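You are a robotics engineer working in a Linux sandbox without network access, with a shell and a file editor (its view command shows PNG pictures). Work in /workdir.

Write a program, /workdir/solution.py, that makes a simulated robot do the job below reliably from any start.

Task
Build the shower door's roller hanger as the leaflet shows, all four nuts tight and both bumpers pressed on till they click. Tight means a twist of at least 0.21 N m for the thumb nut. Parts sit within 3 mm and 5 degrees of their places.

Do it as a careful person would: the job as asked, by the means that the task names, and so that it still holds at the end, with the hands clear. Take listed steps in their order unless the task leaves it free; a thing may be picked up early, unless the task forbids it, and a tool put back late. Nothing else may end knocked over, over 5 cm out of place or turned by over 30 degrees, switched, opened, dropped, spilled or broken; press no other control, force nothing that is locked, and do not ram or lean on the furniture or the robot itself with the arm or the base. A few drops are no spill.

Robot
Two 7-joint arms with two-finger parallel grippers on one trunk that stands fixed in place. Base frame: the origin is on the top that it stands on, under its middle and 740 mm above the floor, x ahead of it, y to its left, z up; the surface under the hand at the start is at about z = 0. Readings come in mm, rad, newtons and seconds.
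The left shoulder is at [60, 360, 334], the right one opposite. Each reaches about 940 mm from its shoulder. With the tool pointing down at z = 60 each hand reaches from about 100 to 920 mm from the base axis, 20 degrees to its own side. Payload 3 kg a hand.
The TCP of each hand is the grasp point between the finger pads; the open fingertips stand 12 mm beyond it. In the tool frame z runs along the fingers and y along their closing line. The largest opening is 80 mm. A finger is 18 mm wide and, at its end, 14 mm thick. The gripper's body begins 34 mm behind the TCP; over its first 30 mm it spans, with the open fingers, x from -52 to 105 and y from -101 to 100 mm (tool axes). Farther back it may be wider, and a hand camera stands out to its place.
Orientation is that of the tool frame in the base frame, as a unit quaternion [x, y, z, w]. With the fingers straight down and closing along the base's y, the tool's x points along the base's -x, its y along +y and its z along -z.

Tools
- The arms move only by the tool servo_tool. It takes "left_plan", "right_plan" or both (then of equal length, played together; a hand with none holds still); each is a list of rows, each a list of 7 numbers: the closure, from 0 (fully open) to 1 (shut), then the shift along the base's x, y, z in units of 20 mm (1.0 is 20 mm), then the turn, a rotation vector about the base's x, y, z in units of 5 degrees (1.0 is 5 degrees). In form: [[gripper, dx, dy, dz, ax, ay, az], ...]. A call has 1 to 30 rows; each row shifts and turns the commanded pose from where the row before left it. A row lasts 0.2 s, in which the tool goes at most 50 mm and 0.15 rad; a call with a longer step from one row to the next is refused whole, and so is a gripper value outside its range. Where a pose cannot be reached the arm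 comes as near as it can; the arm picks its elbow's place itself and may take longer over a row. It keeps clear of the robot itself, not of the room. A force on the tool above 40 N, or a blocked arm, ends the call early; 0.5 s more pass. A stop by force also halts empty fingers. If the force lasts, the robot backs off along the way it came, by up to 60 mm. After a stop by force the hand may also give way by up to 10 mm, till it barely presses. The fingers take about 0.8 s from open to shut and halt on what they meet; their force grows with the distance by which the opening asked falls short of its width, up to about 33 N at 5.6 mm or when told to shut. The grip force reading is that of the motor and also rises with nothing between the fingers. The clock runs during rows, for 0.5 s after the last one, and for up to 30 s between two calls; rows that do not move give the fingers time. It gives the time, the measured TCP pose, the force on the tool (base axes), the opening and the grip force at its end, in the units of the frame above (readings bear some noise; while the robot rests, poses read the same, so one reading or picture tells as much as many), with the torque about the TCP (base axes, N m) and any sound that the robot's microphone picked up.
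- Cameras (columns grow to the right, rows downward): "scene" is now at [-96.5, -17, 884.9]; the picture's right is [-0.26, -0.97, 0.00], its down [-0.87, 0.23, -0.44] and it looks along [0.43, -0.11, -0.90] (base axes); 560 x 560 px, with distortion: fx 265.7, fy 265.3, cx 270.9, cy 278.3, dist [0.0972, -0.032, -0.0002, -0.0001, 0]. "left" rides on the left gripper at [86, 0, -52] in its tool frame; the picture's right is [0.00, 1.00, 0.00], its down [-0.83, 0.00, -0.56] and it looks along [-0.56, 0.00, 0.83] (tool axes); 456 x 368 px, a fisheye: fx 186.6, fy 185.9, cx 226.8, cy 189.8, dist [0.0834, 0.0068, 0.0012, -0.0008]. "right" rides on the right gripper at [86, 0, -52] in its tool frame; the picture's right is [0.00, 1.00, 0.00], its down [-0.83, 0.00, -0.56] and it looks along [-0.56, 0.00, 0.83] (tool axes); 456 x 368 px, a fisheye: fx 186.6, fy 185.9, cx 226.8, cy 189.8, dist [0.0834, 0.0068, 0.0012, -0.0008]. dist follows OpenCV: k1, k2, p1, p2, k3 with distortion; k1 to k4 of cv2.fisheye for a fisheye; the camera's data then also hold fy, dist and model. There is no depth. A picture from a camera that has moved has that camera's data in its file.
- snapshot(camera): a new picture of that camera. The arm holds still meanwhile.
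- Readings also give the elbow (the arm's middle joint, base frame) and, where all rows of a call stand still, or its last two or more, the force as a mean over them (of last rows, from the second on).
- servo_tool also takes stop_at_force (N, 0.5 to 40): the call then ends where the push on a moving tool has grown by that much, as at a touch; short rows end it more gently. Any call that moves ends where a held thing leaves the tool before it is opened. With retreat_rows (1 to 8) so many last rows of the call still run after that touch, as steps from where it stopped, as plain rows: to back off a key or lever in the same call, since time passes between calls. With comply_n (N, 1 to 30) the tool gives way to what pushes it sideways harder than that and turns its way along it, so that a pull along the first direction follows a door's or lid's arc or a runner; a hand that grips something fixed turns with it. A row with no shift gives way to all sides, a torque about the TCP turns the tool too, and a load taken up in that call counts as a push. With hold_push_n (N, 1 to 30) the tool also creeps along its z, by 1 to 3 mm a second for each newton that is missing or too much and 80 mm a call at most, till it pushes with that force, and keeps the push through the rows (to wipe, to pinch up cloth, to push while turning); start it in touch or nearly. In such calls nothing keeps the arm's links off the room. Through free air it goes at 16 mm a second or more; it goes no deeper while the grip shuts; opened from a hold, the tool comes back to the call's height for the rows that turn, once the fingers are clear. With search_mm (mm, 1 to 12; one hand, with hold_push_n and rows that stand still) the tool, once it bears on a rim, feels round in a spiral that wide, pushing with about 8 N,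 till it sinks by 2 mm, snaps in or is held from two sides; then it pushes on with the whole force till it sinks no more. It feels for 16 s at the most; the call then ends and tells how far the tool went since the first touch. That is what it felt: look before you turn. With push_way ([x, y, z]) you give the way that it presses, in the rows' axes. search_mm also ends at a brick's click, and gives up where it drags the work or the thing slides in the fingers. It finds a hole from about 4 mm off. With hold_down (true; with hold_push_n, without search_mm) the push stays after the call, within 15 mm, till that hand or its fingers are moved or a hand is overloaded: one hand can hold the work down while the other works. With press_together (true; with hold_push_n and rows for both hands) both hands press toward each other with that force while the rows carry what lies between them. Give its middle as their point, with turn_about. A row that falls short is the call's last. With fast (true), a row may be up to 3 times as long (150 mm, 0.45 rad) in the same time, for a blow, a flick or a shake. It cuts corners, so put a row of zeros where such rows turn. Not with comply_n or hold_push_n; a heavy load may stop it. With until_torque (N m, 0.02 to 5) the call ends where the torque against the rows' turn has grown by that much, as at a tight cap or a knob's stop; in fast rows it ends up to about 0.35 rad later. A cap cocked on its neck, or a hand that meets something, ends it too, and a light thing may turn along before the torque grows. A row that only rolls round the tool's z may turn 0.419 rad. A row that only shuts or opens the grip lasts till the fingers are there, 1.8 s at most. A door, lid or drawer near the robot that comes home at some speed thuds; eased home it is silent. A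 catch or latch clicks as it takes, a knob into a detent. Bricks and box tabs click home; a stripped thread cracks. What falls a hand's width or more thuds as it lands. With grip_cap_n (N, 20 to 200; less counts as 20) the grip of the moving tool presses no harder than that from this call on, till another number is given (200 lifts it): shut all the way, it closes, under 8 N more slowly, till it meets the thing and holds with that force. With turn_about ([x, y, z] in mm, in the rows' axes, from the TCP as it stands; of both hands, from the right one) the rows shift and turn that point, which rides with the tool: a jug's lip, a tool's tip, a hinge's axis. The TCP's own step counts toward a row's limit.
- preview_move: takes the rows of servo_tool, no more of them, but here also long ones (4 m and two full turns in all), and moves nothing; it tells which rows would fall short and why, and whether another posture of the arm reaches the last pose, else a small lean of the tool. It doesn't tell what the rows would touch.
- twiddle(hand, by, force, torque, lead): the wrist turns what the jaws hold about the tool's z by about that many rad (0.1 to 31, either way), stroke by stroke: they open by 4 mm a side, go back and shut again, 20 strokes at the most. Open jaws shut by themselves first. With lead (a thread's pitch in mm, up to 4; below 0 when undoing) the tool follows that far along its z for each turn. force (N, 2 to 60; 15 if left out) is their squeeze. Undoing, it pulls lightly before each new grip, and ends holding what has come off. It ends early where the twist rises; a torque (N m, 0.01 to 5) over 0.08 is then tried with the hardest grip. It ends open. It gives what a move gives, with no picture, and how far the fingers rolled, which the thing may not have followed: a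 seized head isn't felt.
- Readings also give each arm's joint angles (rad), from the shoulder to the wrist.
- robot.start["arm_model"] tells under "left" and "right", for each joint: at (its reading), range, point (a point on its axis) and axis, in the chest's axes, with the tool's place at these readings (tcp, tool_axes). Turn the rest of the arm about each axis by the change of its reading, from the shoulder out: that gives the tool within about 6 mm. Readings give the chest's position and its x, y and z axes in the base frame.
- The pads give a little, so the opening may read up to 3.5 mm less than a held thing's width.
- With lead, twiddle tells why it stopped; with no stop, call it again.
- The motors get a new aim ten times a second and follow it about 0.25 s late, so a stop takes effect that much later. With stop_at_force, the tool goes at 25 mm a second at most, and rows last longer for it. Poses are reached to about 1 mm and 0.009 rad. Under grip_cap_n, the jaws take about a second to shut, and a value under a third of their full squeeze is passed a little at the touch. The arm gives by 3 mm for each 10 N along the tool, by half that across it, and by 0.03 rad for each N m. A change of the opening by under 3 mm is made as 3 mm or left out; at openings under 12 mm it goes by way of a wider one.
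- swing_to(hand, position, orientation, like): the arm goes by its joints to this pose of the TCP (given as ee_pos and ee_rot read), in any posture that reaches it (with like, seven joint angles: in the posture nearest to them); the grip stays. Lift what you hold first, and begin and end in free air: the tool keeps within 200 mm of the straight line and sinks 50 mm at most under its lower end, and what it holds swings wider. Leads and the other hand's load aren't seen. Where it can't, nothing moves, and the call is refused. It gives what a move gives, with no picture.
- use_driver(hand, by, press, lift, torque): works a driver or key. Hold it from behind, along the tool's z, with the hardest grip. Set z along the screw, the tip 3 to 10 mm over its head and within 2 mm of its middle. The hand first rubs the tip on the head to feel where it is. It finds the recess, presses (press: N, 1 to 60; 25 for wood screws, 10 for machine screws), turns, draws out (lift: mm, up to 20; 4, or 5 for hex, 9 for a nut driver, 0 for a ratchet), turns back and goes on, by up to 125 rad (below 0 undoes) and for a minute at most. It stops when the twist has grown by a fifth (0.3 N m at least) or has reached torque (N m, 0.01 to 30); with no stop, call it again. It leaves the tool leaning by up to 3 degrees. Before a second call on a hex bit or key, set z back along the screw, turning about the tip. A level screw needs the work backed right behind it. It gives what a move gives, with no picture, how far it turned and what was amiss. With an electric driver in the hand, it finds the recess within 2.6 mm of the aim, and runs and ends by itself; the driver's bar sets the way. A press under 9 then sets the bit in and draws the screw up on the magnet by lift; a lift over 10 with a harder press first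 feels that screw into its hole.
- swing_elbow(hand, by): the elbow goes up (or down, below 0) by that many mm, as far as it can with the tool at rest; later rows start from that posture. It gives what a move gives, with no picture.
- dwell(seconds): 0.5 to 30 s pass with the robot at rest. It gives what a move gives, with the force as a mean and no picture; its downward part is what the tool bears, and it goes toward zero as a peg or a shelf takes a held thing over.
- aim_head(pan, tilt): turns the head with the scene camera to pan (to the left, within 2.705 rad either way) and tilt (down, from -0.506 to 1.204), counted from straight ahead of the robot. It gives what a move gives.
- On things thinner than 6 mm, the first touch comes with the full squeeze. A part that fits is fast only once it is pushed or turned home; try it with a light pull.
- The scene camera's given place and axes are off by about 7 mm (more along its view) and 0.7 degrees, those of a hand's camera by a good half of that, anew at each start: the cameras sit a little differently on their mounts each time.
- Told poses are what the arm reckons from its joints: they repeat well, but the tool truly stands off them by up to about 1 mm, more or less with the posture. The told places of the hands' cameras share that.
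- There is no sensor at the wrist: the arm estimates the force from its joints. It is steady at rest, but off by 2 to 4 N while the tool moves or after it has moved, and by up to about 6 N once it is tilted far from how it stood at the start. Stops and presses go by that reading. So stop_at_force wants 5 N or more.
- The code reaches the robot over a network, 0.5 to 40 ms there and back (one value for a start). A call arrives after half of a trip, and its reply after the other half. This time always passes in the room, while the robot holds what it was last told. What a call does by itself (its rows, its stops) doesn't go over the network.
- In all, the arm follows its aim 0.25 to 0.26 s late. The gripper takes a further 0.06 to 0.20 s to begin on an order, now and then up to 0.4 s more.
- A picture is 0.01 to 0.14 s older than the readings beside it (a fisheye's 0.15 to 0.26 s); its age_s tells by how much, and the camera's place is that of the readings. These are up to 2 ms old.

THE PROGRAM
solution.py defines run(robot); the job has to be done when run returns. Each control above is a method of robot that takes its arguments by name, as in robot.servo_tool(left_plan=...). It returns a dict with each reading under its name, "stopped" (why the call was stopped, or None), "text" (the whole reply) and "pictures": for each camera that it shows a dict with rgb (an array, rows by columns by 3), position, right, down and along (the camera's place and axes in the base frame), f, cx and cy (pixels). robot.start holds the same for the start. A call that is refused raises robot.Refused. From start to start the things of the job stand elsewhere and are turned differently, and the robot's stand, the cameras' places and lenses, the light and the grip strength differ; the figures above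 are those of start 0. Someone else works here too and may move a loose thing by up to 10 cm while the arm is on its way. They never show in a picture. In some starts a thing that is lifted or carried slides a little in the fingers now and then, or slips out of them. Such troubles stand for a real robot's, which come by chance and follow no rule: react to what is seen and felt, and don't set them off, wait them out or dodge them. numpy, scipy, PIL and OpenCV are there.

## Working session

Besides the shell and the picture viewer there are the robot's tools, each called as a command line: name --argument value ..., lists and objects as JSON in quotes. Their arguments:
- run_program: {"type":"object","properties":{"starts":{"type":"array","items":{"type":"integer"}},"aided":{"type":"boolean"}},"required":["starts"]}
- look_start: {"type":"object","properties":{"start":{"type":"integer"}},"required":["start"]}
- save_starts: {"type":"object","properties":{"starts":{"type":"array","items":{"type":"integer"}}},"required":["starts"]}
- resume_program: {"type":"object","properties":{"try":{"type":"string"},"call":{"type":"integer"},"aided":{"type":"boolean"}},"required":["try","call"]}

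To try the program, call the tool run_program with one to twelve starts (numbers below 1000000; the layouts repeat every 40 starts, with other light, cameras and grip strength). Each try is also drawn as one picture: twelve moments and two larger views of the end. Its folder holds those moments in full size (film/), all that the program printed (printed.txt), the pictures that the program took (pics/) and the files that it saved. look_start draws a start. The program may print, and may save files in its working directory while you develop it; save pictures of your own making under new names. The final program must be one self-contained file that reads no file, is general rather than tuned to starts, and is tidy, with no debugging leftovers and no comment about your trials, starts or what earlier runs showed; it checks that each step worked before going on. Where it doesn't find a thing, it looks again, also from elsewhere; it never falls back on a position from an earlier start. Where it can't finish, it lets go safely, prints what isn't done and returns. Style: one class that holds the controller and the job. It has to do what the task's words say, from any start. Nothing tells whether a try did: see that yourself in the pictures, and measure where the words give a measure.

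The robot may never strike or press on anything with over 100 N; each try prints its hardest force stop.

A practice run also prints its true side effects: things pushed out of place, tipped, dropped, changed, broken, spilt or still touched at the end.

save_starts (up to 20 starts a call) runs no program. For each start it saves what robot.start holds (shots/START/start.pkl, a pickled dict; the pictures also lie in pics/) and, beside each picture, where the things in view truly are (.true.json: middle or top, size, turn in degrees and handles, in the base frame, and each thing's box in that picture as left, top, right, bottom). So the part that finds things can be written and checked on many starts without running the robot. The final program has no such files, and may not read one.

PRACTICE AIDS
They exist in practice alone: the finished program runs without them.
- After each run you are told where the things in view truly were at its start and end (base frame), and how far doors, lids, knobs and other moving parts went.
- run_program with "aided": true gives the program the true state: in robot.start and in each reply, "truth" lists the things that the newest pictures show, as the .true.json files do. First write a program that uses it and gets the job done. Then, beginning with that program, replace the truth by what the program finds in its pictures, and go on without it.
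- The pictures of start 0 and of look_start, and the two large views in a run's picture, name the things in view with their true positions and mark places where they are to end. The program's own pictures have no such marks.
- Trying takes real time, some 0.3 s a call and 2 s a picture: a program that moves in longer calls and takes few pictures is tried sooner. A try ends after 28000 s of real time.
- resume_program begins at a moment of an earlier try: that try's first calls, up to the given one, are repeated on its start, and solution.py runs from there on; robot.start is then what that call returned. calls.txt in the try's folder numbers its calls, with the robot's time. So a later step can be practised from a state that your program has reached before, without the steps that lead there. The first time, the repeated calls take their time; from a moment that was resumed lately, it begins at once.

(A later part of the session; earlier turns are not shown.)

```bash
    def easy_yaw(self, hand, places):
        """The yaw at which the wrist is in the middle of its range."""
        return self.bearing(hand, places) - self.sense(hand) * self.arm[hand].range[6].mean()

    def poses_at(self, hand, place, yaws, leans):
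        """All these yaws with all these leans, the wrist wound as little as can be."""
        yaws, leans = (grid.ravel() for grid in np.meshgrid(yaws, leans))
        easy = self.easy_yaw(hand, place)
        return np.c_[np.tile(place, (len(yaws), 1)), easy + wrap(yaws - easy), leans]

    def on_plate(self, point):
        return self.plate[:3] + turned(self.plate[3]) @ point

    def seated(self, seat):
        """The part as it is to sit."""
        return SimpleNamespace(kind=seat.kind, place=self.on_plate(seat.middle), axes=turned(self.plate[3] + TAU / 4))

    def plate_prism(self):
        return prism(self.plate, self.plate[3], np.array(PLATE.half) - PLATE.corner, PLATE.corner, PLATE.top)

    def obstacles(self, around=None):
        """All that stands on the table, but for this part and what it lies on or goes over."""
        studs = [prism(self.on_plate([x, side * y, 0]), 0, (0, 0), 4, top)
                 for x, y, top in (AXLE_STUD, CLAMP_STUD, PIN) for side in (1, -1)]
        parts = [prism_of(thing) for thing in self.things + [self.seated(seat) for seat in self.done]]
        prisms = np.array([self.plate_prism(), *studs, *parts, *self.stands])
        return prisms if around is None else prisms[prism_distance(around.place * [1, 1, 0], prisms) > 0]

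    def costs(self, hand, moves, opening, prisms, daring=0.0):
        """How awkward each move (a list of poses) is; infinite where it would touch something or is out of reach.
        Daring lets it come that much nearer to the robot, which then has the last word."""
        gaps = self.clearance(hand, moves.reshape(-1, 5), opening, prisms)
        slack, robot, room, things = (gap.reshape(len(moves), -1).min(1)
                                      for gap in (gaps.slack, gaps.robot, gaps.room, gaps.things))
        cost = (np.maximum(0.4 - slack, 0) * 8 + np.maximum(45 - robot, 0) / 12 + np.maximum(10 - robot, 0) / 3
                + np.maximum(40 - room, 0) / 15 + np.maximum(12 - things, 0) / 4 + 0.6 * self.parked(hand)
                + 0.2 * np.abs(moves[:, 0, 3] - self.easy_yaw(hand, moves[:, 0])))
        return np.where((slack > 0.04) & (robot > -daring) & (room > 8) & (things > 1.5), cost, np.inf)

    def options(self, hand, moves, opening, prisms, extra=0.0, daring=0.0):
        costs = self.costs(hand, moves, opening, prisms, daring) + extra
        return [SimpleNamespace(hand=hand, stops=stops, opening=opening, cost=cost)
                for stops, cost in zip(moves, costs) if np.isfinite(cost)]

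    def routes(self, hand, goal, opening):
        """Ways from the present pose to the goal that keep clear of things, the shortest first."""
        start = self.pose(hand)
        ways = [[raised(start, height), raised(goal, height), goal] for height in (TRAVEL_Z, 170, 280)]
        if np.linalg.norm(goal[:2] - start[:2]) < 30 and np.abs(goal[3:] - start[3:]).max() < 0.3:
            ways.insert(0, [goal])
        bearings = self.bearing(hand, [start, goal])
        for height in (130, 280, 400):
            for radius in (430, 310, 540):
                ring = [np.array([*(self.shoulder(hand) + radius * heading(bearing))[:2], height, end[3], end[4] / 2])
                        for bearing, end in zip(bearings, (start, goal))]
                ways.append([raised(start, min(height, 280)), *ring, raised(goal, min(height, 280)), goal])
            for y in (0, 150, -150):
                hub = np.array([260, y, height, goal[3], goal[4]])
                ways.append([raised(start, min(height, 280)), hub, raised(goal, min(height, 280)), goal])
        prisms = self.obstacles()
        for stops in ways:
            gaps = self.clearance(hand, np.vstack([start, self.path(hand, stops, 40, 0.25)]), opening, prisms)
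            limits = ((gaps.slack, 0.05, 0.03), (gaps.robot, 0, 3), (gaps.room, 20, 3), (gaps.things, 8, 3))
            if all(gap.min() >= min(limit, gap[0] - allowance, gap[-1] - allowance) for gap, limit, allowance in limits):
                yield stops

    def objection(self, hand, stops):
        """What the robot itself has against following these stops from where it is, or None."""
        for coarse in (1.0, 1.4, 2.0, 3.0):
            poses = self.path(hand, stops, 60 * coarse, 0.4 * coarse)
            if len(poses) <= 30:
                break
        try:
            text = self.robot.preview_move(**{hand + "_plan": self.rows_through(hand, poses)})["text"]
        except self.robot.Refused as refusal:
            return str(refusal)
        return text if "fall short" in text else None

    def arrived(self, hand, goal):
        error = self.pose(hand) - goal
        return np.linalg.norm(error[:3]) < 6 and np.abs(wrap(error[3:])).max() < 0.06

    def move(self, hand, *stops, **options):
        """A move through free air."""
        if self.glide(hand, *stops, **options)["stopped"]:
            self.knocks += 1
            raise Mishap(f"the {hand} arm was stopped on its way")
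        return self.arrived(hand, stops[-1])

    def travel(self, hand, stops, opening):
        """Goes to the first of the stops, if the arm can get there and on through the others."""
        self.park(OTHER[hand])
        for _, route in zip(range(4), self.routes(hand, stops[0], opening)):
            objection = self.objection(hand, [*route, *stops[1:]])
            if objection is None:
                if not self.held:
                    self.set_opening(hand, opening)
                return self.move(hand, *route)
            if "no clear posture" in objection:
                break
        return False

    def approach(self, options):
        """Goes to the start of the best option that an arm can follow, and returns that option."""
        options = sorted(options, key=lambda option: option.cost)
        for hand in dict.fromkeys(option.hand for option in options):
            for fresh_posture in (False, True):
                if fresh_posture and not self.untwist(hand):
                    break
                for option in [option for option in options if option.hand == hand][:10]:
                    if self.travel(hand, option.stops, option.opening):
                        return option
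        return None

    def untwist(self, hand):
        """The elbow drifts aside over many moves: brings it back on top if it has, and tells whether it had."""
        if np.abs(self.joints(hand)[[2, 4]]).max() < 0.35 and self.parked(hand):
            return False
        self.park(hand, limit=0.35)
        return True

    def choose_park_poses(self):
        """For each arm a pose out of the other's way: out to its side, or high up if the wall is there."""
        for hand in HANDS:
            side = np.sign(self.shoulder(hand)[1])
            for bearing, radius, height in ((90, 480, 300), (65, 480, 300), (0, 300, 620), (-30, 300, 620), (-60, 300, 620)):
                pose = np.r_[(self.shoulder(hand) + radius * heading(side * bearing * DEG))[:2], height, side * bearing * DEG, 0]
                if self.clearance(hand, pose[None], 80).room[0] > 60:
                    break
            centres, radii = self.arm_spheres(hand, self.posture(hand, pose[None])[0])
            self.park_poses[hand] = pose
            self.parked_spheres[hand] = np.vstack([np.c_[centres[0], radii], np.r_[pose[:3] + 90 * UP, 115]])

    def parked(self, hand):
        return np.linalg.norm(self.pose(hand)[:3] - self.park_poses[hand][:3]) < 30

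    def park(self, hand, limit=1.0):
        goal = self.park_poses[hand]
        if not self.parked(hand):
            route = next((route for route in self.routes(hand, goal, self.opening(hand))
                          if self.objection(hand, route) is None), None)
            self.move(hand, *(route or [shifted(self.pose(hand), UP * max(0, 320 - self.pose(hand)[2]))]))
        if not self.parked(hand) or np.abs(self.joints(hand)[[2, 4]]).max() > limit:
            self.call("swing_to", hand=hand, position=goal[:3].tolist(), like=self.posture(hand, goal[None])[0][0].tolist(),
                      orientation=Rotation.from_matrix(tool_axes(goal)).as_quat().tolist())

EOF
cat > src/d0_look.py <<'EOF'
    # ------------------------------------------------------------------ looking

    def view_of(self, camera, picture):
        blockers = [np.zeros((0, 4))]
        if camera in HANDS:
            spheres = hand_spheres(self.opening(camera))[:-6]
            blockers.append(np.c_[self.pose(camera)[:3] + spheres[:, :3] @ self.axes(camera).T, spheres[:, 3] + 2])
        view = remounted(make_view(picture, np.vstack(blockers)), self.camera_error[camera])
        view.camera, view.table = camera, self.table_colour.get(camera)
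        return view

    def look(self, camera):
        self.call("dwell", seconds=0.5)
        return self.view_of(camera, self.robot.snapshot(camera=camera)["pictures"][camera])

    def look_from(self, hand, place):
        """A view straight down from this place of the hand's camera, or None if the hand cannot get there."""
        poses = self.poses_at(hand, place, np.arange(24) * 15 * DEG, [20 * DEG])
        poses = shifted(poses, -tool_axes(poses) @ CAMERA_AT)
        opening = self.opening(hand) if self.held else 80
        options = self.options(hand, poses[:, None], opening, self.obstacles(), 0.3 * np.abs(poses[:, 3] - self.pose(hand)[3]))
        return self.look(hand) if options and self.approach(sorted(options, key=lambda option: option.cost)[:4]) else None

    def spot_plate(self, view):
        """Finds the dark plate roughly, anywhere in the view."""
        points, colours = top_view(view, (300, 0), 600, 4, PLATE.top)
        dark = np.clip((view.table[0] - colours[..., 0]) / 0.35 - 1.3, -1, 1) * in_sight(view, points)
        boxes = [(0, 0, 56, 120, 0.5), (70, 0, 12, 120, -0.125), (-70, 0, 12, 120, -0.125),
                 (0, 134, 56, 12, -0.125), (0, -134, 56, 12, -0.125)]
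        score, (x, y, yaw) = best_pattern(points, dark, boxes, np.arange(-90, 90, 3) * DEG)
        if score > 0.7:
            self.plate = np.array([x, y, 0, yaw])
        return score > 0.7

    def spot_leaflet(self, view, trust=1.0):
        """Finds the lower edge of the pale leaflet beyond the plate, and keeps the best of all sightings."""
        points, colours = top_view(view, self.on_plate([220, 0, 0]), 400, 4, LEAFLET.foot)
        pale = np.clip((view.table[1] - colours[..., 1]) / 0.06 - 1, -1, 1) * in_sight(view, points)
        pale[(points - self.plate[:3]) @ heading(self.plate[3]) < 60] = 0
        boxes = [(12, 0, 12, 210, 0.3), (40, 0, 40, 210, 0.2), (-12, 0, 12, 210, -0.3),
                 (25, 230, 25, 15, -0.1), (25, -230, 25, 15, -0.1)]
        score, leaflet = best_pattern(points, pale, boxes, self.plate[3] + np.arange(-15, 16, 1.5) * DEG)
        if trust * score > self.leaflet_score and (score > 0.6 or self.leaflet is None):
            self.leaflet, self.leaflet_score = leaflet, trust * score

    def get_bearings(self):
        """Finds the plate and the leaflet with the head's camera."""
        picture = self.robot.start["pictures"]["scene"]
        for pan in (0.0, 0.5, -0.5, 0.0, None):
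            view = self.view_of("scene", picture)
            view.table = np.median(top_view(view, (280, 0), 200, 4, 0)[1], (0, 1))
            if self.spot_plate(view):
                return self.spot_leaflet(view, trust=0.7)
            if pan is None:
                raise Mishap("the hanger plate is not to be seen")
            for hand in HANDS:
                self.move(hand, shifted(self.pose(hand), [0, np.sign(self.shoulder(hand)[1]) * 60, 30]))
            self.call("aim_head", pan=pan, tilt=1.1)
            picture = self.robot.snapshot(camera="scene")["pictures"]["scene"]

    def calibrate(self, hand):
        """Works out how the hand's camera really sits, from the plate's outline seen with the wrist turned three ways."""
        for height in (110, 140):
            views, side = [], np.sign(self.shoulder(hand)[1])
            for y, turn in ((70, 1.8), (0, 0.5), (-70, -0.8)):
                place = self.on_plate([0, side * y, height])
                poses = self.poses_at(hand, place, np.arange(24) * 15 * DEG, [0])
                wish = np.abs(poses[:, 3] - self.easy_yaw(hand, place) - side * turn)
                if self.approach(self.options(hand, poses[:, None], 80, self.obstacles(), 6 * wish)):
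                    views.append(self.look(hand))
            if len(views) < 2:
                continue
            border = self.plate[:3] + rim((96, 160), 40, 6)[0] @ turned(self.plate[3]).T
            self.table_colour[hand] = views[0].table = np.median(
                np.vstack([sample(view.colour, project(view, border))[in_sight(view, border)] for view in views]), 0)
            self.spot_plate(views[0])
            plate, self.camera_error[hand] = fit_plate(views, self.plate, np.zeros(7), (20, 12, 6, 3, 2), calibrate=True)
            if plate is not None:
                self.plate = plate
                return
        raise Mishap(f"the {hand} hand's camera does not make out the plate")

    def measure_plate(self, view):
        """Measures the plate anew, since it is loose; tells whether it was near where it was thought to be."""
        hiding = [spheres_of(self.seated(seat)) for seat in self.done] + ([spheres_of(self.carried())] if self.held else [])
        view = SimpleNamespace(**{**vars(view), "blockers": np.vstack([view.blockers, *hiding])})
        for reaches in ((4, 2), (18, 10, 5, 3, 2)):
            plate, _ = fit_plate([view], self.plate, self.camera_error[view.camera], reaches)
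            if plate is not None:
                self.plate = plate
                return True
        return False

    def find_plate_again(self, hand):
        for offset in ([0, 0, 300], [-80, 80, 330], [-80, -80, 330]):
            view = self.look_from(hand, self.on_plate(offset))
            if view and self.spot_plate(view) and self.measure_plate(view):
                return
        raise Mishap("the hanger plate is not to be seen")

    def ways_to_lie(self, kind):
        """How such a part may lie: its axes, the yaws to try and the height of what it lies on (None: table or plate)."""
        half_turn = np.arange(0, 360 if kind.one_way else 180, 15) * DEG
        if kind.length:
            ways = [(np.eye(3), np.arange(-3, 4) * DEG)]
        else:
            ways = [(np.eye(3), [0.0])] + [(UPSIDE_DOWN, [0.0])] * kind.one_way + [(ON_SIDE, half_turn)] * (kind.height > 5)
        usual = [(*ways[-1 if kind is BUMPER else 0], kind.store)]
        return usual + [(*way, None) for way in ways] * (kind.name in self.astray)

    def parts_in(self, view, kind, centre, reach):
        """The loose parts of this kind that the view shows round this centre."""
        found = []
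        taken = [prism_of(self.seated(seat)) for seat in self.done]
        for axes, yaws, floor in self.ways_to_lie(kind):
            height = half_height(kind, axes)
            for x, y, yaw in blobs(view, kind, centre, reach, (floor or 0) + 1.5 * height):
                on_plate = prism_distance(np.array([x, y, 0]), self.plate_prism())[0] < 0
                place = np.array([x, y, height + (PLATE.top * on_plate if floor is None else floor)])
                border = place * [1, 1, 0] + (rim((90, 36), 20, 6)[0] @ turned(yaw).T if kind.length else circle(kind.radius + 14)[0])
                clear = bare(colours_at(view, border)) | (prism_distance(border, self.plate_prism())[:, 0] < 3)
                if (np.linalg.norm(place[:2] - centre[:2]) > reach or not in_sight(view, place[None])[0]
                        or on_plate and floor is not None or clear.mean() < (0.0 if floor else 0.55)
                        or self.room_distance(place) < 0 or prism_distance(place, self.robot_prisms()[0]).min() < 5):
                    continue
                thing = home_in(view, kind, place, turned(yaw) @ axes, LEVEL, 8 if len(yaws) == 1 else 6, UP, yaws)
                if self.credible(view, thing) and prism_distance(thing.place - 20 * UP, taken).min(initial=99) > 0:
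                    found.append(thing)
        return found

    @staticmethod
    def credible(view, thing):
        """Whether the colour and the hole bear out what the edges suggest; notes which end of a bumper is the open one."""
        kind = thing.kind
        depth, facing = hole_depth(view, thing)
        thing.distance = np.linalg.norm(thing.place - view.place)
        thing.sure_of_ends = 0.0
        if kind.blind and abs(facing) > 0.3:
            thing.sure_of_ends = abs(facing) * 150 / thing.distance
            if (depth > 0.4) == (facing > 0):
                thing.axes = thing.axes @ UPSIDE_DOWN
        holed = depth > 0.3 or abs(facing) < 0.5 or kind not in (NUT, ROLLER)
        whole = in_sight(view, thing.place + kind.points @ thing.axes.T).mean() > 0.8
        return (thing.score > (0.3 if kind is BUSH else 0.44 if kind is WASHER else 0.37) and holed and whole
                and tinted(colours_at(view, skin(thing)), kind).mean() > (0.3 if kind is BUSH else 0.7))

    def update_map(self, view):
        """Brings the list of loose parts up to date with all that this view shows."""
        reach = min(1.2 * view.place[2] + 30, 330)
        fresh = []
        for kind in KINDS:
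            if sum(seat.kind is kind for seat in self.done) + bool(self.held and self.held.kind is kind) < kind.count:
                fresh += self.parts_in(view, kind, view.place, reach)
        kept = []
        for thing in sorted(fresh, key=lambda thing: -thing.score - 0.01 * thing.kind.radius):
            if not any(self.overlap(thing, other) for other in kept):
                kept.append(thing)
        for old in self.things:
            new = next((thing for thing in kept if self.overlap(thing, old)), None)
            if new is None:
                patch = skin(old)
                gone = in_sight(view, patch).all() and np.linalg.norm((old.place - view.place)[:2]) < reach
                if not (gone and bare(colours_at(view, patch)).mean() > 0.6 > tinted(colours_at(view, patch), old.kind).mean()):
                    kept.append(old)
            elif new.distance > 1.3 * old.distance and np.linalg.norm((new.place - old.place)[:2]) < 6:
                old.axes, old.sure_of_ends = self.surer_ends(old, new)
                kept = [thing for thing in kept if thing is not new] + [old]
            else:
                new.axes, new.sure_of_ends = self.surer_ends(new, old)
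        self.things = kept
        spots = np.round(top_view(view, np.round(view.place / 40) * 40, 200, 40, 0)[0].reshape(-1, 3))
        patches = spots[:, None] + np.vstack([circle(15)[0], circle(40)[0]])
        self.bare_spots |= set(map(tuple, spots[(bare(colours_at(view, patches)) & in_sight(view, patches)).mean(1) > 0.9]))

    @staticmethod
    def overlap(one, other):
        return min(prism_distance(a.place * [1, 1, 0], prism_of(b))[0] for a, b in ((one, other), (other, one))) < 4

    @staticmethod
    def surer_ends(thing, other):
        """The part's axes, turned end for end if another sighting of it knows better which end is which."""
        agreement = thing.axes[:, 2] @ other.axes[:, 2]
        if other.kind is not thing.kind or other.sure_of_ends <= thing.sure_of_ends or abs(agreement) < 0.8:
            return thing.axes, thing.sure_of_ends
        return thing.axes if agreement > 0 else thing.axes @ UPSIDE_DOWN, other.sure_of_ends

    def loose(self, kind):
        return [thing for thing in self.things if thing.kind is kind]

    def all_found(self):
        return all(len(self.loose(kind)) + sum(seat.kind is kind for seat in self.done) >= kind.count for kind in KINDS)

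    def survey(self, hand, centre, enough, height=260, own_side=False):
        """Looks down from one place after another, outward from the centre, till enough has been found."""
        x, y = np.mgrid[-160:700:40, -720:721:40]
        unseen = np.c_[x.ravel(), y.ravel(), np.zeros(x.size)]
        unseen = unseen[(self.room_distance(unseen) > 0) & (prism_distance(unseen, self.robot_prisms()[0]).min(1) > 0)]
        if own_side:
            unseen = unseen[unseen[:, 1] * np.sign(self.shoulder(hand)[1]) > -60]
        places = unseen[(unseen[:, 0] % 80 == 0) & (unseen[:, 1] % 80 == 0)] + UP * height
        places = places[(self.room_distance(places) > 60) & (prism_distance(places, self.robot_prisms()[0]).min(1) > 70)]
        while not enough() and len(places):
            worth = np.exp(-(np.linalg.norm(unseen[:, :2] - centre[:2], axis=1) / 350) ** 2) + 0.02
            gains = (np.linalg.norm(places[:, None, :2] - unseen[:, :2], axis=-1) < 0.75 * height) @ worth
            if gains.max() < (2.0 if own_side else 0.2):
                break
            place, places = places[gains.argmax()], np.delete(places, gains.argmax(), 0)
            view = self.look_from(hand, place)
            if view:
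                self.spot_leaflet(view)
                self.update_map(view)
                near = np.linalg.norm(unseen[:, :2] - view.place[:2], axis=1) < 0.9 * height
                unseen = unseen[~(near & in_sight(view, unseen[:, None] + circle(25)[0]).all(1))]

    def note_stands(self):
        """The peg block under the washers and the rest under the strips."""
        for parts, half, top in ((self.loose(WASHER), (55, 20), 10), (self.loose(GASKET) + self.loose(BAR), (60, 30), 12)):
            if len(parts) == 2:
                x, y, _ = parts[0].place - parts[1].place
                self.stands.append(prism((parts[0].place + parts[1].place) / 2, np.arctan2(y, x), half, 0, top))

EOF
cat > src/e0_handle.py <<'EOF'
    # ------------------------------------------------------------------ taking and moving parts

    def carried(self):
        """The held part in the base frame."""
        hand = self.held.hand
        return SimpleNamespace(kind=self.held.kind, place=self.pose(hand)[:3] + self.axes(hand) @ self.held.place,
                               axes=self.axes(hand) @ self.held.axes)

    def grip_poses(self, hand, thing, yaws, leans, back=0.0):
        """Poses that take the part between the pads; back: so much nearer to the fingertips."""
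        kind = thing.kind
        poses = self.poses_at(hand, thing.place, yaws, leans)
        bottom = thing.place[2] - half_height(kind, thing.axes)
        height = np.where(poses[:, 4] == 0, kind.grip, 0.6 * kind.height) if standing(thing) else kind.radius
        poses[:, 2] = bottom + np.maximum(height, lowest_tcp(poses[:, 4]) - 1.1 * (kind.length > 0 and bottom > 10))
        return shifted(poses, back * np.sign(poses[:, 4:]) * np.c_[np.cos(poses[:, 3]), np.sin(poses[:, 3]), 0 * poses[:, 3]])

    def grips(self, hands, thing, leans, straits=False):
        """Ways to grip the part. In straits: more yaws, a narrower opening and grips with the very fingertips."""
        round_top = standing(thing) and not thing.kind.length
        yaws = np.arange(0, 360, 7.5 if straits else 15) * DEG if round_top else yaw_of(thing) + np.array([0, TAU / 2])
        opening = (2 * thing.kind.radius if not standing(thing) else thing.kind.width) + (8 if straits else 16)
        options = []
        for hand in hands:
            for back in (0.0, 4.0, 8.0) if straits else (0.0,):
                poses = self.grip_poses(hand, thing, yaws, leans, back)
                extra = 0.2 * np.abs(poses[:, 3] - self.pose(hand)[3]) + 0.3 * back + self.lean_cost(thing, poses)
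                options += self.options(hand, np.stack([backed(poses, LOOK_BACK), poses], 1), opening,
                                        self.obstacles(around=thing), extra, daring=8.0 * straits)
        return options

    @staticmethod
    def lean_cost(thing, poses):
        """Upright parts are best taken from above, others with a lean that leaves room to tip them over."""
        if upright(thing):
            return 2 * np.abs(poses[:, 4])
        toward_top = -tool_axes(poses)[:, 0:3, 1] @ np.cross(thing.axes[:, 2], UP)
        down, up = poses[:, 4] - LEAN_RANGE[0], LEAN_RANGE[1] - poses[:, 4]
        room = np.where(toward_top > 0, down, up) if thing.kind.one_way and not standing(thing) else np.maximum(down, up)
        return np.where(room > 68 * DEG, 0, 20) + 3 * (TAU / 4 - room)

    def seat_options(self, hand, seat, held_place=None, held_axes=np.diag([-1.0, 1.0, -1.0])):
        """Ways to bring a part that is held like this over its seat and down."""
        kind, goal = seat.kind, self.seated(seat)
        held_place = np.array([0, 0, kind.grip - kind.height / 2]) if held_place is None else held_place
        yaws = yaw_of(goal) + np.array([0, TAU / 2]) if kind.length else np.arange(24) * 15 * DEG
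        bore = held_axes[:, 2] * -np.sign(held_axes[2, 2])
        poses = self.poses_at(hand, goal.place, yaws, [np.arctan2(bore[0], -bore[2])])
        poses = shifted(poses, -tool_axes(poses) @ held_place)
        moves = np.stack([shifted(poses, UP * (58 + kind.height / 2 - goal.place[2])), poses], 1)
        return self.options(hand, moves, kind.width + 10, self.obstacles(around=goal),
                            0.2 * np.abs(poses[:, 3] - self.pose(hand)[3]))

    def hands_for(self, seat):
        """The hands that reach the seat; for a nut, with room to turn it."""
        room = {hand: len(self.seat_options(hand, seat)) for hand in HANDS}
        return [hand for hand in HANDS if room[hand] >= max(1, min(max(room.values()), 12 if seat.kind is NUT else 1))]

    def plans_to_take(self, things, hands):
        """Lists of grips, from the handiest on: straight from above by one of these hands, leaning, in straits."""
        leans = np.array([-32, -25, -12, 0, 15, 30, 42, 50]) * DEG
        for choice, leans, straits in ((hands, [0.0], False), (HANDS, leans, False), (HANDS, np.r_[leans, 55 * DEG], True)):
            yield [SimpleNamespace(**vars(option), thing=thing) for thing in things if upright(thing) or len(leans) > 1
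                   for option in self.grips(choice, thing, leans, straits)]

    def find(self, kind):
        """The loose parts of this kind; searches the table if none is known."""
        for height in (230, 290, 190):
            centre = self.plate[:3] if self.last_seen is None else self.last_seen
            for hand in sorted(HANDS, key=self.parked):
                self.survey(hand, centre, lambda: self.loose(kind), height)
            if self.loose(kind):
                return self.loose(kind)
            self.astray.add(kind.name)
        raise Mishap(f"no {kind.name} is to be seen")

    def pick(self, kind, hands):
        """Grips a part of this kind, after a close look at it, and lifts it."""
        for _ in range(6):
            things = self.find(kind)
            option = next(filter(None, map(self.approach, self.plans_to_take(things, hands))), None)
            if option is None:
                raise Mishap(f"no {kind.name} can be reached")
            hand, old = option.hand, option.thing
            self.last_seen = old.place
            self.things = [thing for thing in self.things if thing is not old]
            self.update_map(self.look(hand))
            thing = min(self.loose(kind), key=lambda thing: np.linalg.norm(thing.place - old.place), default=None)
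            if thing is None or np.linalg.norm(thing.place - old.place) > 8 or upright(thing) != upright(old):
                continue
            thing.axes, thing.sure_of_ends = self.surer_ends(thing, old)
            turn = 0.0 if standing(thing) and not kind.length else wrap(yaw_of(thing) - yaw_of(old), TAU / 2)
            if abs(turn) > 0.25 or kind.one_way and thing.axes[:, 2] @ old.axes[:, 2] < 0:
                continue
            return self.seize(hand, thing, option.stops[1] + np.r_[thing.place - old.place, turn, 0])
        raise Mishap(f"the {kind.name} is not where it was seen")

    def settle(self, hand, goal):
        """Brings the tool to the goal as closely as the arm can."""
        for _ in range(3):
            error = self.pose(hand) - goal
            if np.linalg.norm(error[:2]) < 0.3 and abs(error[2]) < 0.6 and np.abs(error[3:]).max() < 0.006:
                break
            self.move(hand, goal, still=1)

    def seize(self, hand, thing, pose):
        kind = thing.kind
        self.move(hand, backed(pose, 28), step=20)
        self.settle(hand, backed(pose, 28))
        self.glide(hand, pose, step=4, stop_at_force=8)
        if np.linalg.norm(self.pose(hand)[:3] - pose[:3]) > 3:
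            raise Mishap(f"the fingers do not get down round the {kind.name}")
        self.grip(hand, 0)
        if not -4 < self.opening(hand) - kind.width < (8 if kind is BUSH and not standing(thing) else 2):
            self.things = [other for other in self.things if other is not thing]
            raise Mishap(f"the fingers did not close on the {kind.name}")
        self.things = [other for other in self.things if other is not thing]
        place = (thing.place - self.pose(hand)[:3]) @ self.axes(hand) * [1, 0, 1]
        bore = thing.axes[:, 2] @ self.axes(hand) * [1, 0, 1]
        axes = Rotation.from_rotvec([0, np.arctan2(bore[0], bore[2]), 0]).as_matrix()
        self.held = SimpleNamespace(kind=kind, hand=hand, place=place, axes=axes, width=self.opening(hand))
        self.check_hold(self.look(hand), "gripped")
        self.move(hand, shifted(self.pose(hand), 14 * UP), raised(shifted(pose, 14 * UP), TRAVEL_Z), step=20)

    def check_hold(self, view, when):
        """Measures how the part sits between the fingers, in case it has slid."""
        return True

    def free_spots(self, hand):
        """Bare places on the table with room round them, the handiest first."""
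        spots = np.array(list(self.bare_spots))
        room = np.minimum.reduce([prism_distance(spots, self.obstacles()).min(1) - self.held.kind.length / 2,
                                  prism_distance(spots, self.robot_prisms()[0]).min(1) - 70, self.room_distance(spots) - 50])
        reach = np.max([np.linalg.norm(spots[:, :2] - self.shoulder(either)[:2], axis=1) for either in HANDS], 0)
        costs = np.maximum(90 - room, 0) + np.maximum(reach - 560, 0) / 3 + np.linalg.norm(spots - self.pose(hand)[:3], axis=1) / 20
        return spots[room > 30][np.argsort(costs[room > 30])]

    def resting_options(self, spot):
        """Ways to set the held part down here: upright if the wrist can tip it so far, else on its side or other end."""
        held, options = self.held, []
        level = np.arctan2(held.axes[0, 2], -held.axes[2, 2])
        for quarter in range(4):
            rank = quarter % 2 if not held.kind.one_way else (0, 1, 2, 1)[quarter]
            ideal = wrap(level + quarter * TAU / 4)
            leans = np.unique(np.clip(ideal + np.array([-10, 0, 10]) * DEG, *LEAN_RANGE))
            leans = leans[np.abs(leans - ideal) < (8 if held.kind.length else 23) * DEG]
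            if len(leans) and not (rank and held.kind.length):
                poses = self.poses_at(held.hand, spot, np.arange(12) * 30 * DEG, leans)
                axes = tool_axes(poses)
                poses = shifted(poses, UP * half_height(held.kind, axes @ held.axes)[:, None] - axes @ held.place)
                poses[:, 2] = np.maximum(poses[:, 2], lowest_tcp(poses[:, 4]))
                extra = 30 * rank + 8 * np.abs(poses[:, 4] - ideal) + 0.2 * np.abs(poses[:, 3] - self.pose(held.hand)[3])
                options += self.options(held.hand, np.stack([shifted(poses, 45 * UP), poses], 1), held.width + 16,
                                        self.obstacles(), extra)
        return options

    def set_down(self):
        """Puts the held part on a free spot where it is easy to take again."""
        hand, kind = self.held.hand, self.held.kind
        for _ in range(4):
            options = [SimpleNamespace(**{**vars(option), "cost": option.cost + 0.2 * rank}, spot=spot)
                       for rank, spot in enumerate(self.free_spots(hand)[:8]) for option in self.resting_options(spot)]
            option = self.approach(options)
            if option is None:
                break
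            view = self.look(hand)
            self.check_hold(view, "relay")
            view.blockers = np.vstack([view.blockers, spheres_of(self.carried())])
            self.update_map(view)
            if prism_distance(option.spot, self.obstacles()).min() < 25 + kind.length / 2:
                continue
            self.move(hand, shifted(option.stops[1], 14 * UP), step=20)
            self.glide(hand, option.stops[1], step=3, stop_at_force=6)
            thing = self.carried()
            self.release(16)
            self.move(hand, backed(self.pose(hand), LOOK_BACK), step=15)
            self.astray.add(kind.name)
            self.last_seen = thing.place
            self.update_map(self.look(hand))
            return
        raise Mishap(f"there is no free spot for the {kind.name}")

    def release(self, wider):
        held, self.held = self.held, None
        self.grip(held.hand, held.width + wider)

    def take(self, seat):
        """Gets a part for this seat into a hand, upright; first sets it down elsewhere, or tips it over, if need be."""
        hands = self.hands_for(seat)
        if not hands:
            raise Mishap(f"no hand reaches the seat of the {seat.name}")
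        for _ in range(6):
            if not self.held:
                self.pick(seat.kind, hands)
            bore = self.held.axes[2, 2]
            if self.held.hand in hands and (-bore if seat.kind.one_way else abs(bore)) > np.cos(3 * DEG):
                return
            self.set_down()
        raise Mishap(f"the {seat.kind.name} cannot be taken upright")

EOF
cat > src/f0_job.py <<'EOF'
    # ------------------------------------------------------------------ the job

    def over_seat(self, seat, pose):
        """The pose, corrected so that the held part is just where it is to sit."""
        goal = self.seated(seat)
        pose = np.array(pose)
        if seat.kind.length:
            pose[3] += wrap(yaw_of(goal) - pose[3], TAU / 2)
        pose[:3] = goal.place - tool_axes(pose) @ self.held.place
        return pose

    def hover(self, seat):
        """Brings the held part over its seat and measures both; returns the pose in which the part will sit."""
        hand = self.held.hand
        for _ in range(3):
            options = self.seat_options(hand, seat, self.held.place, self.held.axes)
            option = self.approach(options)
            if option is None:
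                raise Mishap(f"the {hand} hand does not reach the seat of the {seat.name}")
            view = self.look(hand)
            self.check_hold(view, "hover")
            if not self.measure_plate(view):
                self.find_plate_again(hand)
                continue
            pose = self.over_seat(seat, option.stops[1])
            if np.linalg.norm(pose[:2] - option.stops[1][:2]) < 8:
                return pose
        raise Mishap("the hanger plate is not where it was seen")

    def lower(self, seat, pose):
        """Lowers the held part over its stud, feeling round a little if it lands on the stud's end."""
        hand = self.held.hand
        on_end = seat.stud_top - (seat.middle[2] - seat.kind.height / 2)
        along, across = heading(pose[3]), heading(pose[3] + TAU / 4)
        for a, b in ((0, 0), (1.2, 0), (-1.2, 0), (0, 1.2), (0, -1.2), (2.4, 0), (-2.4, 0)):
            aim = shifted(pose, a * along + b * across)
            self.move(hand, shifted(aim, UP * (on_end + 4)), step=15)
            self.settle(hand, shifted(aim, UP * (on_end + 4)))
            self.glide(hand, shifted(aim, -1.5 * UP), step=3, stop_at_force=6)
            above = self.pose(hand)[2] - pose[2]
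            self.note("lower", seat.name, a, b, above, on_end)
            if above < {"nut": on_end - 2, "bumper": on_end - 2}.get(seat.kind.name, 2.5):
                return aim
        raise Mishap(f"the {seat.name} does not go on")

    def press_home(self, seat, pose):
        hand = self.held.hand
        for force in (25, 36):
            reply = self.glide(hand, shifted(pose, -12 * UP), step=1.5, stop_at_force=force)
            self.note("press", force, self.pose(hand)[2] - pose[2], reply["text"])
            if "click" in reply["text"]:
                return
        raise Mishap(f"the {seat.name} did not click")

    def turning_range(self, hand, pose, seat):
        """The widest span of yaws, round this pose's, through which the hand can turn over the seat."""
        steps = np.arange(-26, 27)
        poses = np.tile(pose, (len(steps), 1))
        poses[:, 3] += 0.2 * steps
        gaps = self.clearance(hand, poses, NUT.width + 8, self.obstacles(around=self.seated(seat)))
        blocked = steps[(gaps.slack < 0.12) | (gaps.robot < 6) | (gaps.room < 10) | (gaps.things < 1)]
        low, high = blocked[blocked < 0].max(initial=-27) + 1, blocked[blocked > 0].min(initial=27) - 1
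        return pose[3] + 0.2 * low, pose[3] + 0.2 * high

    def roll(self, hand, pose, step, **options):
        """Turns the tool about its own axis to this pose; returns how far it turned and whether it was stopped."""
        start = self.pose(hand)
        count = max(1, int(np.ceil(abs(pose[3] - start[3]) / step)))
        reply = self.play(hand, self.rows_through(hand, np.linspace(start, pose, count + 1)[1:]), **options)
        return abs(self.pose(hand)[3] - start[3]), bool(reply["stopped"])

    def screw_down(self, seat, pose):
        """Turns the nut clockwise stroke by stroke, following its thread, till it resists more than is asked."""
        hand, width = self.held.hand, self.held.width
        low, high = self.turning_range(hand, pose, seat)
        start, turn = self.pose(hand)[2], 0.0
        needed = (start - pose[2]) / PITCH * TAU

        def at(yaw, turn):
            return np.r_[pose[:2], max(start - turn * PITCH / TAU, pose[2]), yaw, pose[4]]

        while turn < needed + 25:
            stroke = self.pose(hand)[3] - low - 0.25
            went, stopped = self.roll(hand, at(low + 0.25, turn + stroke), 0.4, until_torque=TIGHT) if stroke > 0.1 else (0, False)
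            turn += went
            self.note("stroke", went, stopped, turn, needed, self.pose(hand)[:3] - pose[:3], self.reading[hand + "_wrist_force"])
            if stopped or turn > needed + 3:
                went, stopped = self.roll(hand, at(self.pose(hand)[3] - 0.24, turn), 0.04, until_torque=TIGHT)
                turn += went
                self.note("try", went, stopped, self.reading[hand + "_ft_torque"])
            held = self.held
            self.release(8)
            if stopped and turn > needed - 12 and self.is_tight(hand, at(high, turn)):
                return
            self.roll(hand, at(high, turn), 0.41)
            self.grip(hand, 0)
            self.held = held
        raise Mishap(f"the {seat.name} does not tighten")

    def is_tight(self, hand, pose):
        """Takes a fresh grip and tries the nut with the twist asked for: a tight one does not give."""
        self.roll(hand, np.r_[pose[:3], min(pose[3], self.pose(hand)[3] + 0.8), pose[4]], 0.41)
        self.grip(hand, 0)
        went, stopped = self.roll(hand, self.pose(hand) - [0, 0, 0, 0.32, 0], 0.04, until_torque=TIGHT)
        self.note("tight?", went, stopped, self.reading[hand + "_ft_torque"])
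        self.grip(hand, NUT.width + 7)
        return stopped and went < 0.15

    def sits(self, seat, view):
        """Whether the view shows the part in its seat."""
        self.measure_plate(view)
        goal = self.seated(seat)
        thing = home_in(view, seat.kind, goal.place, goal.axes, LEVEL, 6)
        self.note("sits", seat.name, thing.score, thing.place - goal.place, tinted(colours_at(view, skin(thing)), seat.kind).mean())
        return True

    def mount(self, seat):
        self.take(seat)
        hand = self.held.hand
        pose = self.lower(seat, self.hover(seat))
        if seat.kind is NUT:
            self.screw_down(seat, pose)
        else:
            if seat.kind is BUMPER:
                self.press_home(seat, pose)
            self.release(10)
        self.move(hand, shifted(self.pose(hand), UP * (TRAVEL_Z - self.pose(hand)[2])), step=20)
        if not self.sits(seat, self.look(hand)):
            raise Mishap(f"the {seat.name} is not in its seat")

    def recover(self):
        """After a mishap: lets go of what is not held fast and lifts the hands clear."""
        for hand in HANDS:
            if not (self.held and self.held.hand == hand) and self.opening(hand) < 60:
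                self.grip(hand, self.opening(hand) + 12)
            if self.pose(hand)[2] < TRAVEL_Z:
                self.glide(hand, shifted(self.pose(hand), 20 * UP), raised(shifted(self.pose(hand), 20 * UP), TRAVEL_Z), step=20)

    def persist(self, step, *arguments):
        for attempts_left in range(5, -1, -1):
            try:
                return step(*arguments)
            except (Mishap, self.robot.Refused) as mishap:
                print(f"Trouble: {mishap}.")
                self.recover()
                if not attempts_left or self.knocks > 4:
                    raise

    def build(self):
        try:
            self.get_bearings()
            self.choose_park_poses()
            for hand in HANDS:
                self.persist(self.calibrate, hand)
                self.persist(self.survey, hand, self.plate[:3], self.all_found, 260, True)
            self.note_stands()
            for seat in SEATS:
                self.persist(self.mount, seat)
                self.done.append(seat)
        except (Mishap, self.robot.Refused):
            print("Not done: " + ", ".join(seat.name for seat in SEATS[len(self.done):]) + ".")
        else:
            print("The roller hanger is built.")
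        for hand in HANDS:
            self.park(hand)

    def note(self, *words):
        pass


EOF
cat > src/y0_run.py <<'EOF'
def run(robot):
    HangerBuilder(robot).build()
EOF
cat > src/z_debug.py <<'EOF'


import pickle,time,traceback,sys
np.set_printoptions(suppress=True,linewidth=200,precision=2)
NAMES={'axle bush':'bush','door roller':'roller','thick washer':'washer','thumb nut':'nut','pane sleeve':'sleeve','end bumper':'bumper','gasket strip':'gasket','clamp bar':'clamp bar'}
class Spy:
    def __init__(s,robot,log): s.r=robot; s.start=robot.start; s.Refused=robot.Refused; s.log=log; s.n=0; s.prev=0; s.last=None
    def __getattr__(s,name):
        def f(**k):
            s.n+=1
            try: r=getattr(s.r,name)(**k)
            except s.Refused as e: s.log('REFUSED',name,str(e)[:200]); raise
            if name=='preview_move':
                s.prev+=1
                if 'fall short' in r['text']: s.log('  preview',list(k)[0][:5],r['text'][:170].replace('\n',' '))
            elif name=='snapshot': s.last=r
            else:
                if name=='swing_to': s.log('swing',k['hand'])
                if r.get('stopped') and not('until_torque' in k or 'stop_at_force' in k and 'touch' in r['stopped']): s.log('STOPPED',name,r['stopped'][:200])
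                if r.get('sound') or 'sound' in r['text']: s.log('SOUND',[l for l in r['text'].split('\n') if 'sound' in l])
            return r
        return f
class Debug(HangerBuilder):
    def __init__(s,robot):
        s.f=open('log.txt','w'); s.k=0; super().__init__(Spy(robot,s.note))
    def note(s,*w):
        print('%.0f #%d'%(s.reading['t'],s.robot.n),*[round(float(x),2) if isinstance(x,(float,np.floating)) else x for x in w],file=s.f,flush=True)
    def look(s,c):
        v=super().look(c); r=s.robot.last; s.k+=1; who=sys._getframe(1).f_code.co_name; v.k=s.k; v.truth=r.get('truth') or []
        flat=lambda t:None if t is None else {k:(x.name if k=='kind' else x) for k,x in vars(t).items()}
        pickle.dump(dict(pictures={c:r['pictures'][c]},truth=v.truth,reading={k:x for k,x in s.reading.items() if k.startswith(c) or k=='t'},err=s.camera_error[c],table=v.table,plate=s.plate,leaflet=s.leaflet,held=flat(s.held),done=len(s.done),who=who,astray=set(s.astray),things=[flat(t) for t in s.things]),open('v%03d_%s.pkl'%(s.k,who),'wb'))
        if s.held and v.truth:
            C=s.carried(); T=[t for t in v.truth if NAMES.get(t['name'])==C.kind.name]
            if T: t=min(T,key=lambda t:np.linalg.norm(t['centre']-C.place)); s.note('  v%d'%s.k,who,'in hand: truth-belief (tool)',(t['centre']-C.place)@s.axes(c),'tilt',t['tilt'])
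        return v
    def update_map(s,v):
        t0=time.process_time(); super().update_map(v)
        s.note('  v%d map'%v.k,v.place.round(),' '.join('%s%d'%(k.name[:3],len(s.loose(k))) for k in KINDS),'cpu',time.process_time()-t0)
    def calibrate(s,h): super().calibrate(h); s.note('cal',h,s.camera_error[h],s.plate)
    def seize(s,h,t,p):
        s.note('seize',h,t.kind.name,t.place,'axis',t.axes[:,2],'score',t.score,'yaw/lean',p[3:]/DEG); super().seize(h,t,p); s.note('  width',s.held.width,s.held.place)
    def set_down(s): s.note('set_down'); super().set_down()
    def mount(s,seat):
        s.note('=====',seat.name)
        try: super().mount(seat)
        except Mishap as e: s.note('MISHAP',e); raise
def run(robot):
    b=Debug(robot)
    try: b.build()
    except Exception: traceback.print_exc(); b.note(traceback.format_exc())
    print('t',b.reading['t'],'calls',b.robot.n,'previews',b.robot.prev,'looks',b.k,'cpu',round(time.process_time()))
EOF
cat > mk.sh <<'EOF'
#!/bin/bash
# mk.sh [final]
export LC_ALL=C; cd /workdir
if [ "$1" = final ]; then cat src/[a-y]*.py > solution.py; else cat src/[a-z]*.py > solution.py; fi
python3 -m pyflakes solution.py 2>/dev/null | head; python3 -c "import solution" && wc -l solution.py
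EOF
chmod +x mk.sh; ./mk.sh
```

```text
1418 solution.py
```

```bash
cd /workdir; wc -l src/*
```

```text
  113 src/a0_head.py
   98 src/a1_shapes.py
  215 src/a2_vision.py
  200 src/b0_motion.py
  148 src/c0_plan.py
  221 src/d0_look.py
  200 src/e0_handle.py
  170 src/f0_job.py
    2 src/y0_run.py
   51 src/z_debug.py
 1418 total
```

run_program --starts '[0,1,2]' --aided true

```text
start 0: the program ran to its end; ended at 263 s after 263 calls; force stops 0; side effects: dh roller0 is still touched; picture: runs/015_start0/film.png
truly, at the start (base frame, mm): gasket strip middle [325.0, -281.0, 14.0], turned -91.0 degrees; clamp bar middle [395.0, -283.0, 15.0], turned -91.0 degrees; axle bush middle [465.0, 257.0, 10.0], turned -117.0 degrees; door roller middle [423.0, 183.0, 8.0], turned 113.0 degrees; thick washer middle [435.0, 107.0, 21.0], turned -84.0 degrees; pane sleeve middle [414.0, 282.0, 5.0], turned 167.0 degrees; axle bush middle [237.0, 57.0, 10.0], turned -16.0 degrees; door roller middle [197.0, -107.0, 8.0], turned 2.0 degrees; thick washer middle [441.0, 47.0, 21.0], turned -84.0 degrees; pane sleeve middle [268.0, 146.0, 5.0], turned -109.0 degrees; thumb nut middle [327.0, -389.0, 6.0], turned 104.0 degrees; thumb nut middle [465.0, -104.0, 6.0], turned -98.0 degrees; end bumper middle [201.0, -277.0, 9.0], turned 81.0 degrees; thumb nut middle [206.0, -469.0, 6.0], turned 0.0 degrees; thumb nut middle [110.0, -103.0, 6.0], turned -27.0 degrees; end bumper middle [234.0, -221.0, 9.0], turned 51.0 degrees
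truly, at the end (base frame, mm): gasket strip middle [325.0, -281.0, 14.0], turned -91.0 degrees; clamp bar middle [395.0, -283.0, 15.0], turned -91.0 degrees; axle bush middle [356.0, 20.0, 18.0], turned -102.0 degrees; door roller middle [60.0, -839.0, 293.0], turned -67.0 degrees; thick washer middle [435.0, 107.0, 21.0], turned -84.0 degrees; pane sleeve middle [414.0, 282.0, 5.0], turned 167.0 degrees; axle bush middle [356.0, -120.0, 18.0], turned -61.0 degrees; door roller middle [197.0, -107.0, 8.0], turned 2.0 degrees; thick washer middle [441.0, 47.0, 21.0], turned -84.0 degrees; pane sleeve middle [268.0, 146.0, 5.0], turned -109.0 degrees; thumb nut middle [327.0, -389.0, 6.0], turned 104.0 degrees; thumb nut middle [465.0, -104.0, 6.0], turned -98.0 degrees; end bumper middle [201.0, -277.0, 9.0], turned 81.0 degrees; thumb nut middle [110.0, -103.0, 6.0], turned -27.0 degrees; end bumper middle [234.0, -221.0, 9.0], turned 51.0 degrees
Trouble: the hanger plate is not where it was seen.
Trouble: the hanger plate is not where it was seen.
Trouble: the hanger plate is not where it was seen.
Trouble: the hanger plate is not where it was seen.
Trouble: the hanger plate is not where it was seen.
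Trouble: the hanger plate is not where it was seen.
Not done: left roller (axle stud), right roller (axle stud), left washer (axle stud), right washer (axle stud), left nut (axle stud), right nut (axle stud), gasket (clamp studs), left sleeve (clamp studs), right sleeve (clamp studs), clamp bar (clamp studs), left nut (clamp studs), right nut (clamp studs), left bumper, right bumper.
t 262.9 calls 263 previews 56 looks 58 cpu 39

start 1: the program ran to its end; ended at 367 s after 214 calls; force stops 0; side effects: none; picture: runs/015_start1/film.png
truly, at the start (base frame, mm): gasket strip middle [277.0, -218.0, 14.0], turned -86.0 degrees; clamp bar middle [347.0, -212.0, 15.0], turned -86.0 degrees; axle bush middle [381.0, 536.0, 10.0], turned 113.0 degrees; door roller middle [197.0, 212.0, 8.0], turned 1.0 degrees; thick washer middle [406.0, 398.0, 21.0], turned -74.0 degrees; pane sleeve middle [307.0, 261.0, 5.0], turned 124.0 degrees; axle bush middle [279.0, 410.0, 10.0], turned 114.0 degrees; door roller middle [513.0, 346.0, 8.0], turned -92.0 degrees; thick washer middle [423.0, 341.0, 21.0], turned -74.0 degrees; pane sleeve middle [478.0, 279.0, 5.0], turned -61.0 degrees; thumb nut middle [446.0, 122.0, 6.0], turned 148.0 degrees; thumb nut middle [191.0, -217.0, 6.0], turned 135.0 degrees; end bumper middle [196.0, -114.0, 9.0], turned -146.0 degrees; thumb nut middle [197.0, 24.0, 6.0], turned 92.0 degrees; thumb nut middle [484.0, 17.0, 6.0], turned -157.0 degrees; end bumper middle [68.0, -87.0, 9.0], turned -79.0 degrees
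truly, at the end (base frame, mm): gasket strip middle [277.0, -218.0, 14.0], turned -86.0 degrees; clamp bar middle [347.0, -212.0, 15.0], turned -86.0 degrees; axle bush middle [471.0, 361.0, 9.0], turned -57.0 degrees; door roller middle [197.0, 212.0, 8.0], turned 1.0 degrees; thick washer middle [416.0, 393.0, 18.0], turned -83.0 degrees; axle bush middle [356.0, 170.0, 18.0], turned 50.0 degrees; door roller middle [513.0, 346.0, 8.0], turned -92.0 degrees; thick washer middle [423.0, 341.0, 21.0], turned -74.0 degrees; pane sleeve middle [478.0, 279.0, 5.0], turned -61.0 degrees; thumb nut middle [446.0, 122.0, 6.0], turned 148.0 degrees; thumb nut middle [191.0, -217.0, 6.0], turned 135.0 degrees; end bumper middle [196.0, -114.0, 9.0], turned -146.0 degrees; thumb nut middle [197.0, 24.0, 6.0], turned 92.0 degrees; thumb nut middle [484.0, 17.0, 6.0], turned -157.0 degrees; end bumper middle [68.0, -87.0, 9.0], turned -79.0 degrees
Trouble: the bush slipped out of the fingers.
Trouble: the fingers did not close on the bush.
Trouble: no bush can be reached.
Trouble: no bush can be reached.
Trouble: no bush can be reached.
Trouble: no bush can be reached.
Trouble: no bush can be reached.
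Trouble: no bush can be reached.
Not done: right bush (axle stud), left roller (axle stud), right roller (axle stud), left washer (axle stud), right washer (axle stud), left nut (axle stud), right nut (axle stud), gasket (clamp studs), left sleeve (clamp studs), right sleeve (clamp studs), clamp bar (clamp studs), left nut (clamp studs), right nut (clamp studs), left bumper, right bumper.
t 366.8 calls 214 previews 46 looks 40 cpu 69

start 2: the program ran to its end; ended at 185 s after 142 calls; force stops 0; side effects: none; picture: runs/015_start2/film.png
truly, at the start (base frame, mm): gasket strip middle [326.0, -278.0, 14.0], turned -77.0 degrees; clamp bar middle [395.0, -262.0, 15.0], turned -77.0 degrees; axle bush middle [236.0, 424.0, 10.0], turned 21.0 degrees; door roller middle [424.0, 232.0, 8.0], turned 129.0 degrees; thick washer middle [360.0, 364.0, 21.0], turned -53.0 degrees; pane sleeve middle [92.0, 208.0, 5.0], turned 115.0 degrees; axle bush middle [311.0, 454.0, 10.0], turned -43.0 degrees; door roller middle [153.0, 130.0, 8.0], turned 79.0 degrees; thick washer middle [397.0, 316.0, 21.0], turned -53.0 degrees; thumb nut middle [167.0, -123.0, 6.0], turned -59.0 degrees; thumb nut middle [319.0, -128.0, 6.0], turned 107.0 degrees; end bumper middle [198.0, -252.0, 9.0], turned 143.0 degrees; thumb nut middle [430.0, -121.0, 6.0], turned 176.0 degrees; thumb nut middle [455.0, 48.0, 6.0], turned -35.0 degrees; end bumper middle [222.0, -180.0, 9.0], turned 19.0 degrees; leaflet middle [621.0, 127.0, 133.0], turned -88.0 degrees
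truly, at the end (base frame, mm): gasket strip middle [326.0, -278.0, 14.0], turned -77.0 degrees; clamp bar middle [395.0, -262.0, 15.0], turned -77.0 degrees; axle bush middle [174.0, 494.0, 10.0], turned 29.0 degrees; door roller middle [424.0, 232.0, 8.0], turned 129.0 degrees; thick washer middle [360.0, 364.0, 21.0], turned -53.0 degrees; pane sleeve middle [92.0, 208.0, 5.0], turned 115.0 degrees; axle bush middle [311.0, 454.0, 10.0], turned -41.0 degrees; door roller middle [153.0, 130.0, 8.0], turned 79.0 degrees; thick washer middle [397.0, 316.0, 21.0], turned -53.0 degrees; thumb nut middle [167.0, -123.0, 6.0], turned -59.0 degrees; thumb nut middle [319.0, -128.0, 6.0], turned 107.0 degrees; end bumper middle [198.0, -252.0, 9.0], turned 143.0 degrees; thumb nut middle [430.0, -121.0, 6.0], turned 176.0 degrees; thumb nut middle [455.0, 48.0, 6.0], turned -35.0 degrees; end bumper middle [222.0, -180.0, 9.0], turned 19.0 degrees
Trouble: the fingers did not close on the bush.
Trouble: the fingers did not close on the bush.
Trouble: the fingers did not close on the bush.
Trouble: the fingers did not close on the bush.
Trouble: the fingers did not close on the bush.
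Trouble: the fingers did not close on the bush.
Not done: left bush (axle stud), right bush (axle stud), left roller (axle stud), right roller (axle stud), left washer (axle stud), right washer (axle stud), left nut (axle stud), right nut (axle stud), gasket (clamp studs), left sleeve (clamp studs), right sleeve (clamp studs), clamp bar (clamp studs), left nut (clamp studs), right nut (clamp studs), left bumper, right bumper.
t 184.6 calls 142 previews 25 looks 21 cpu 21
```

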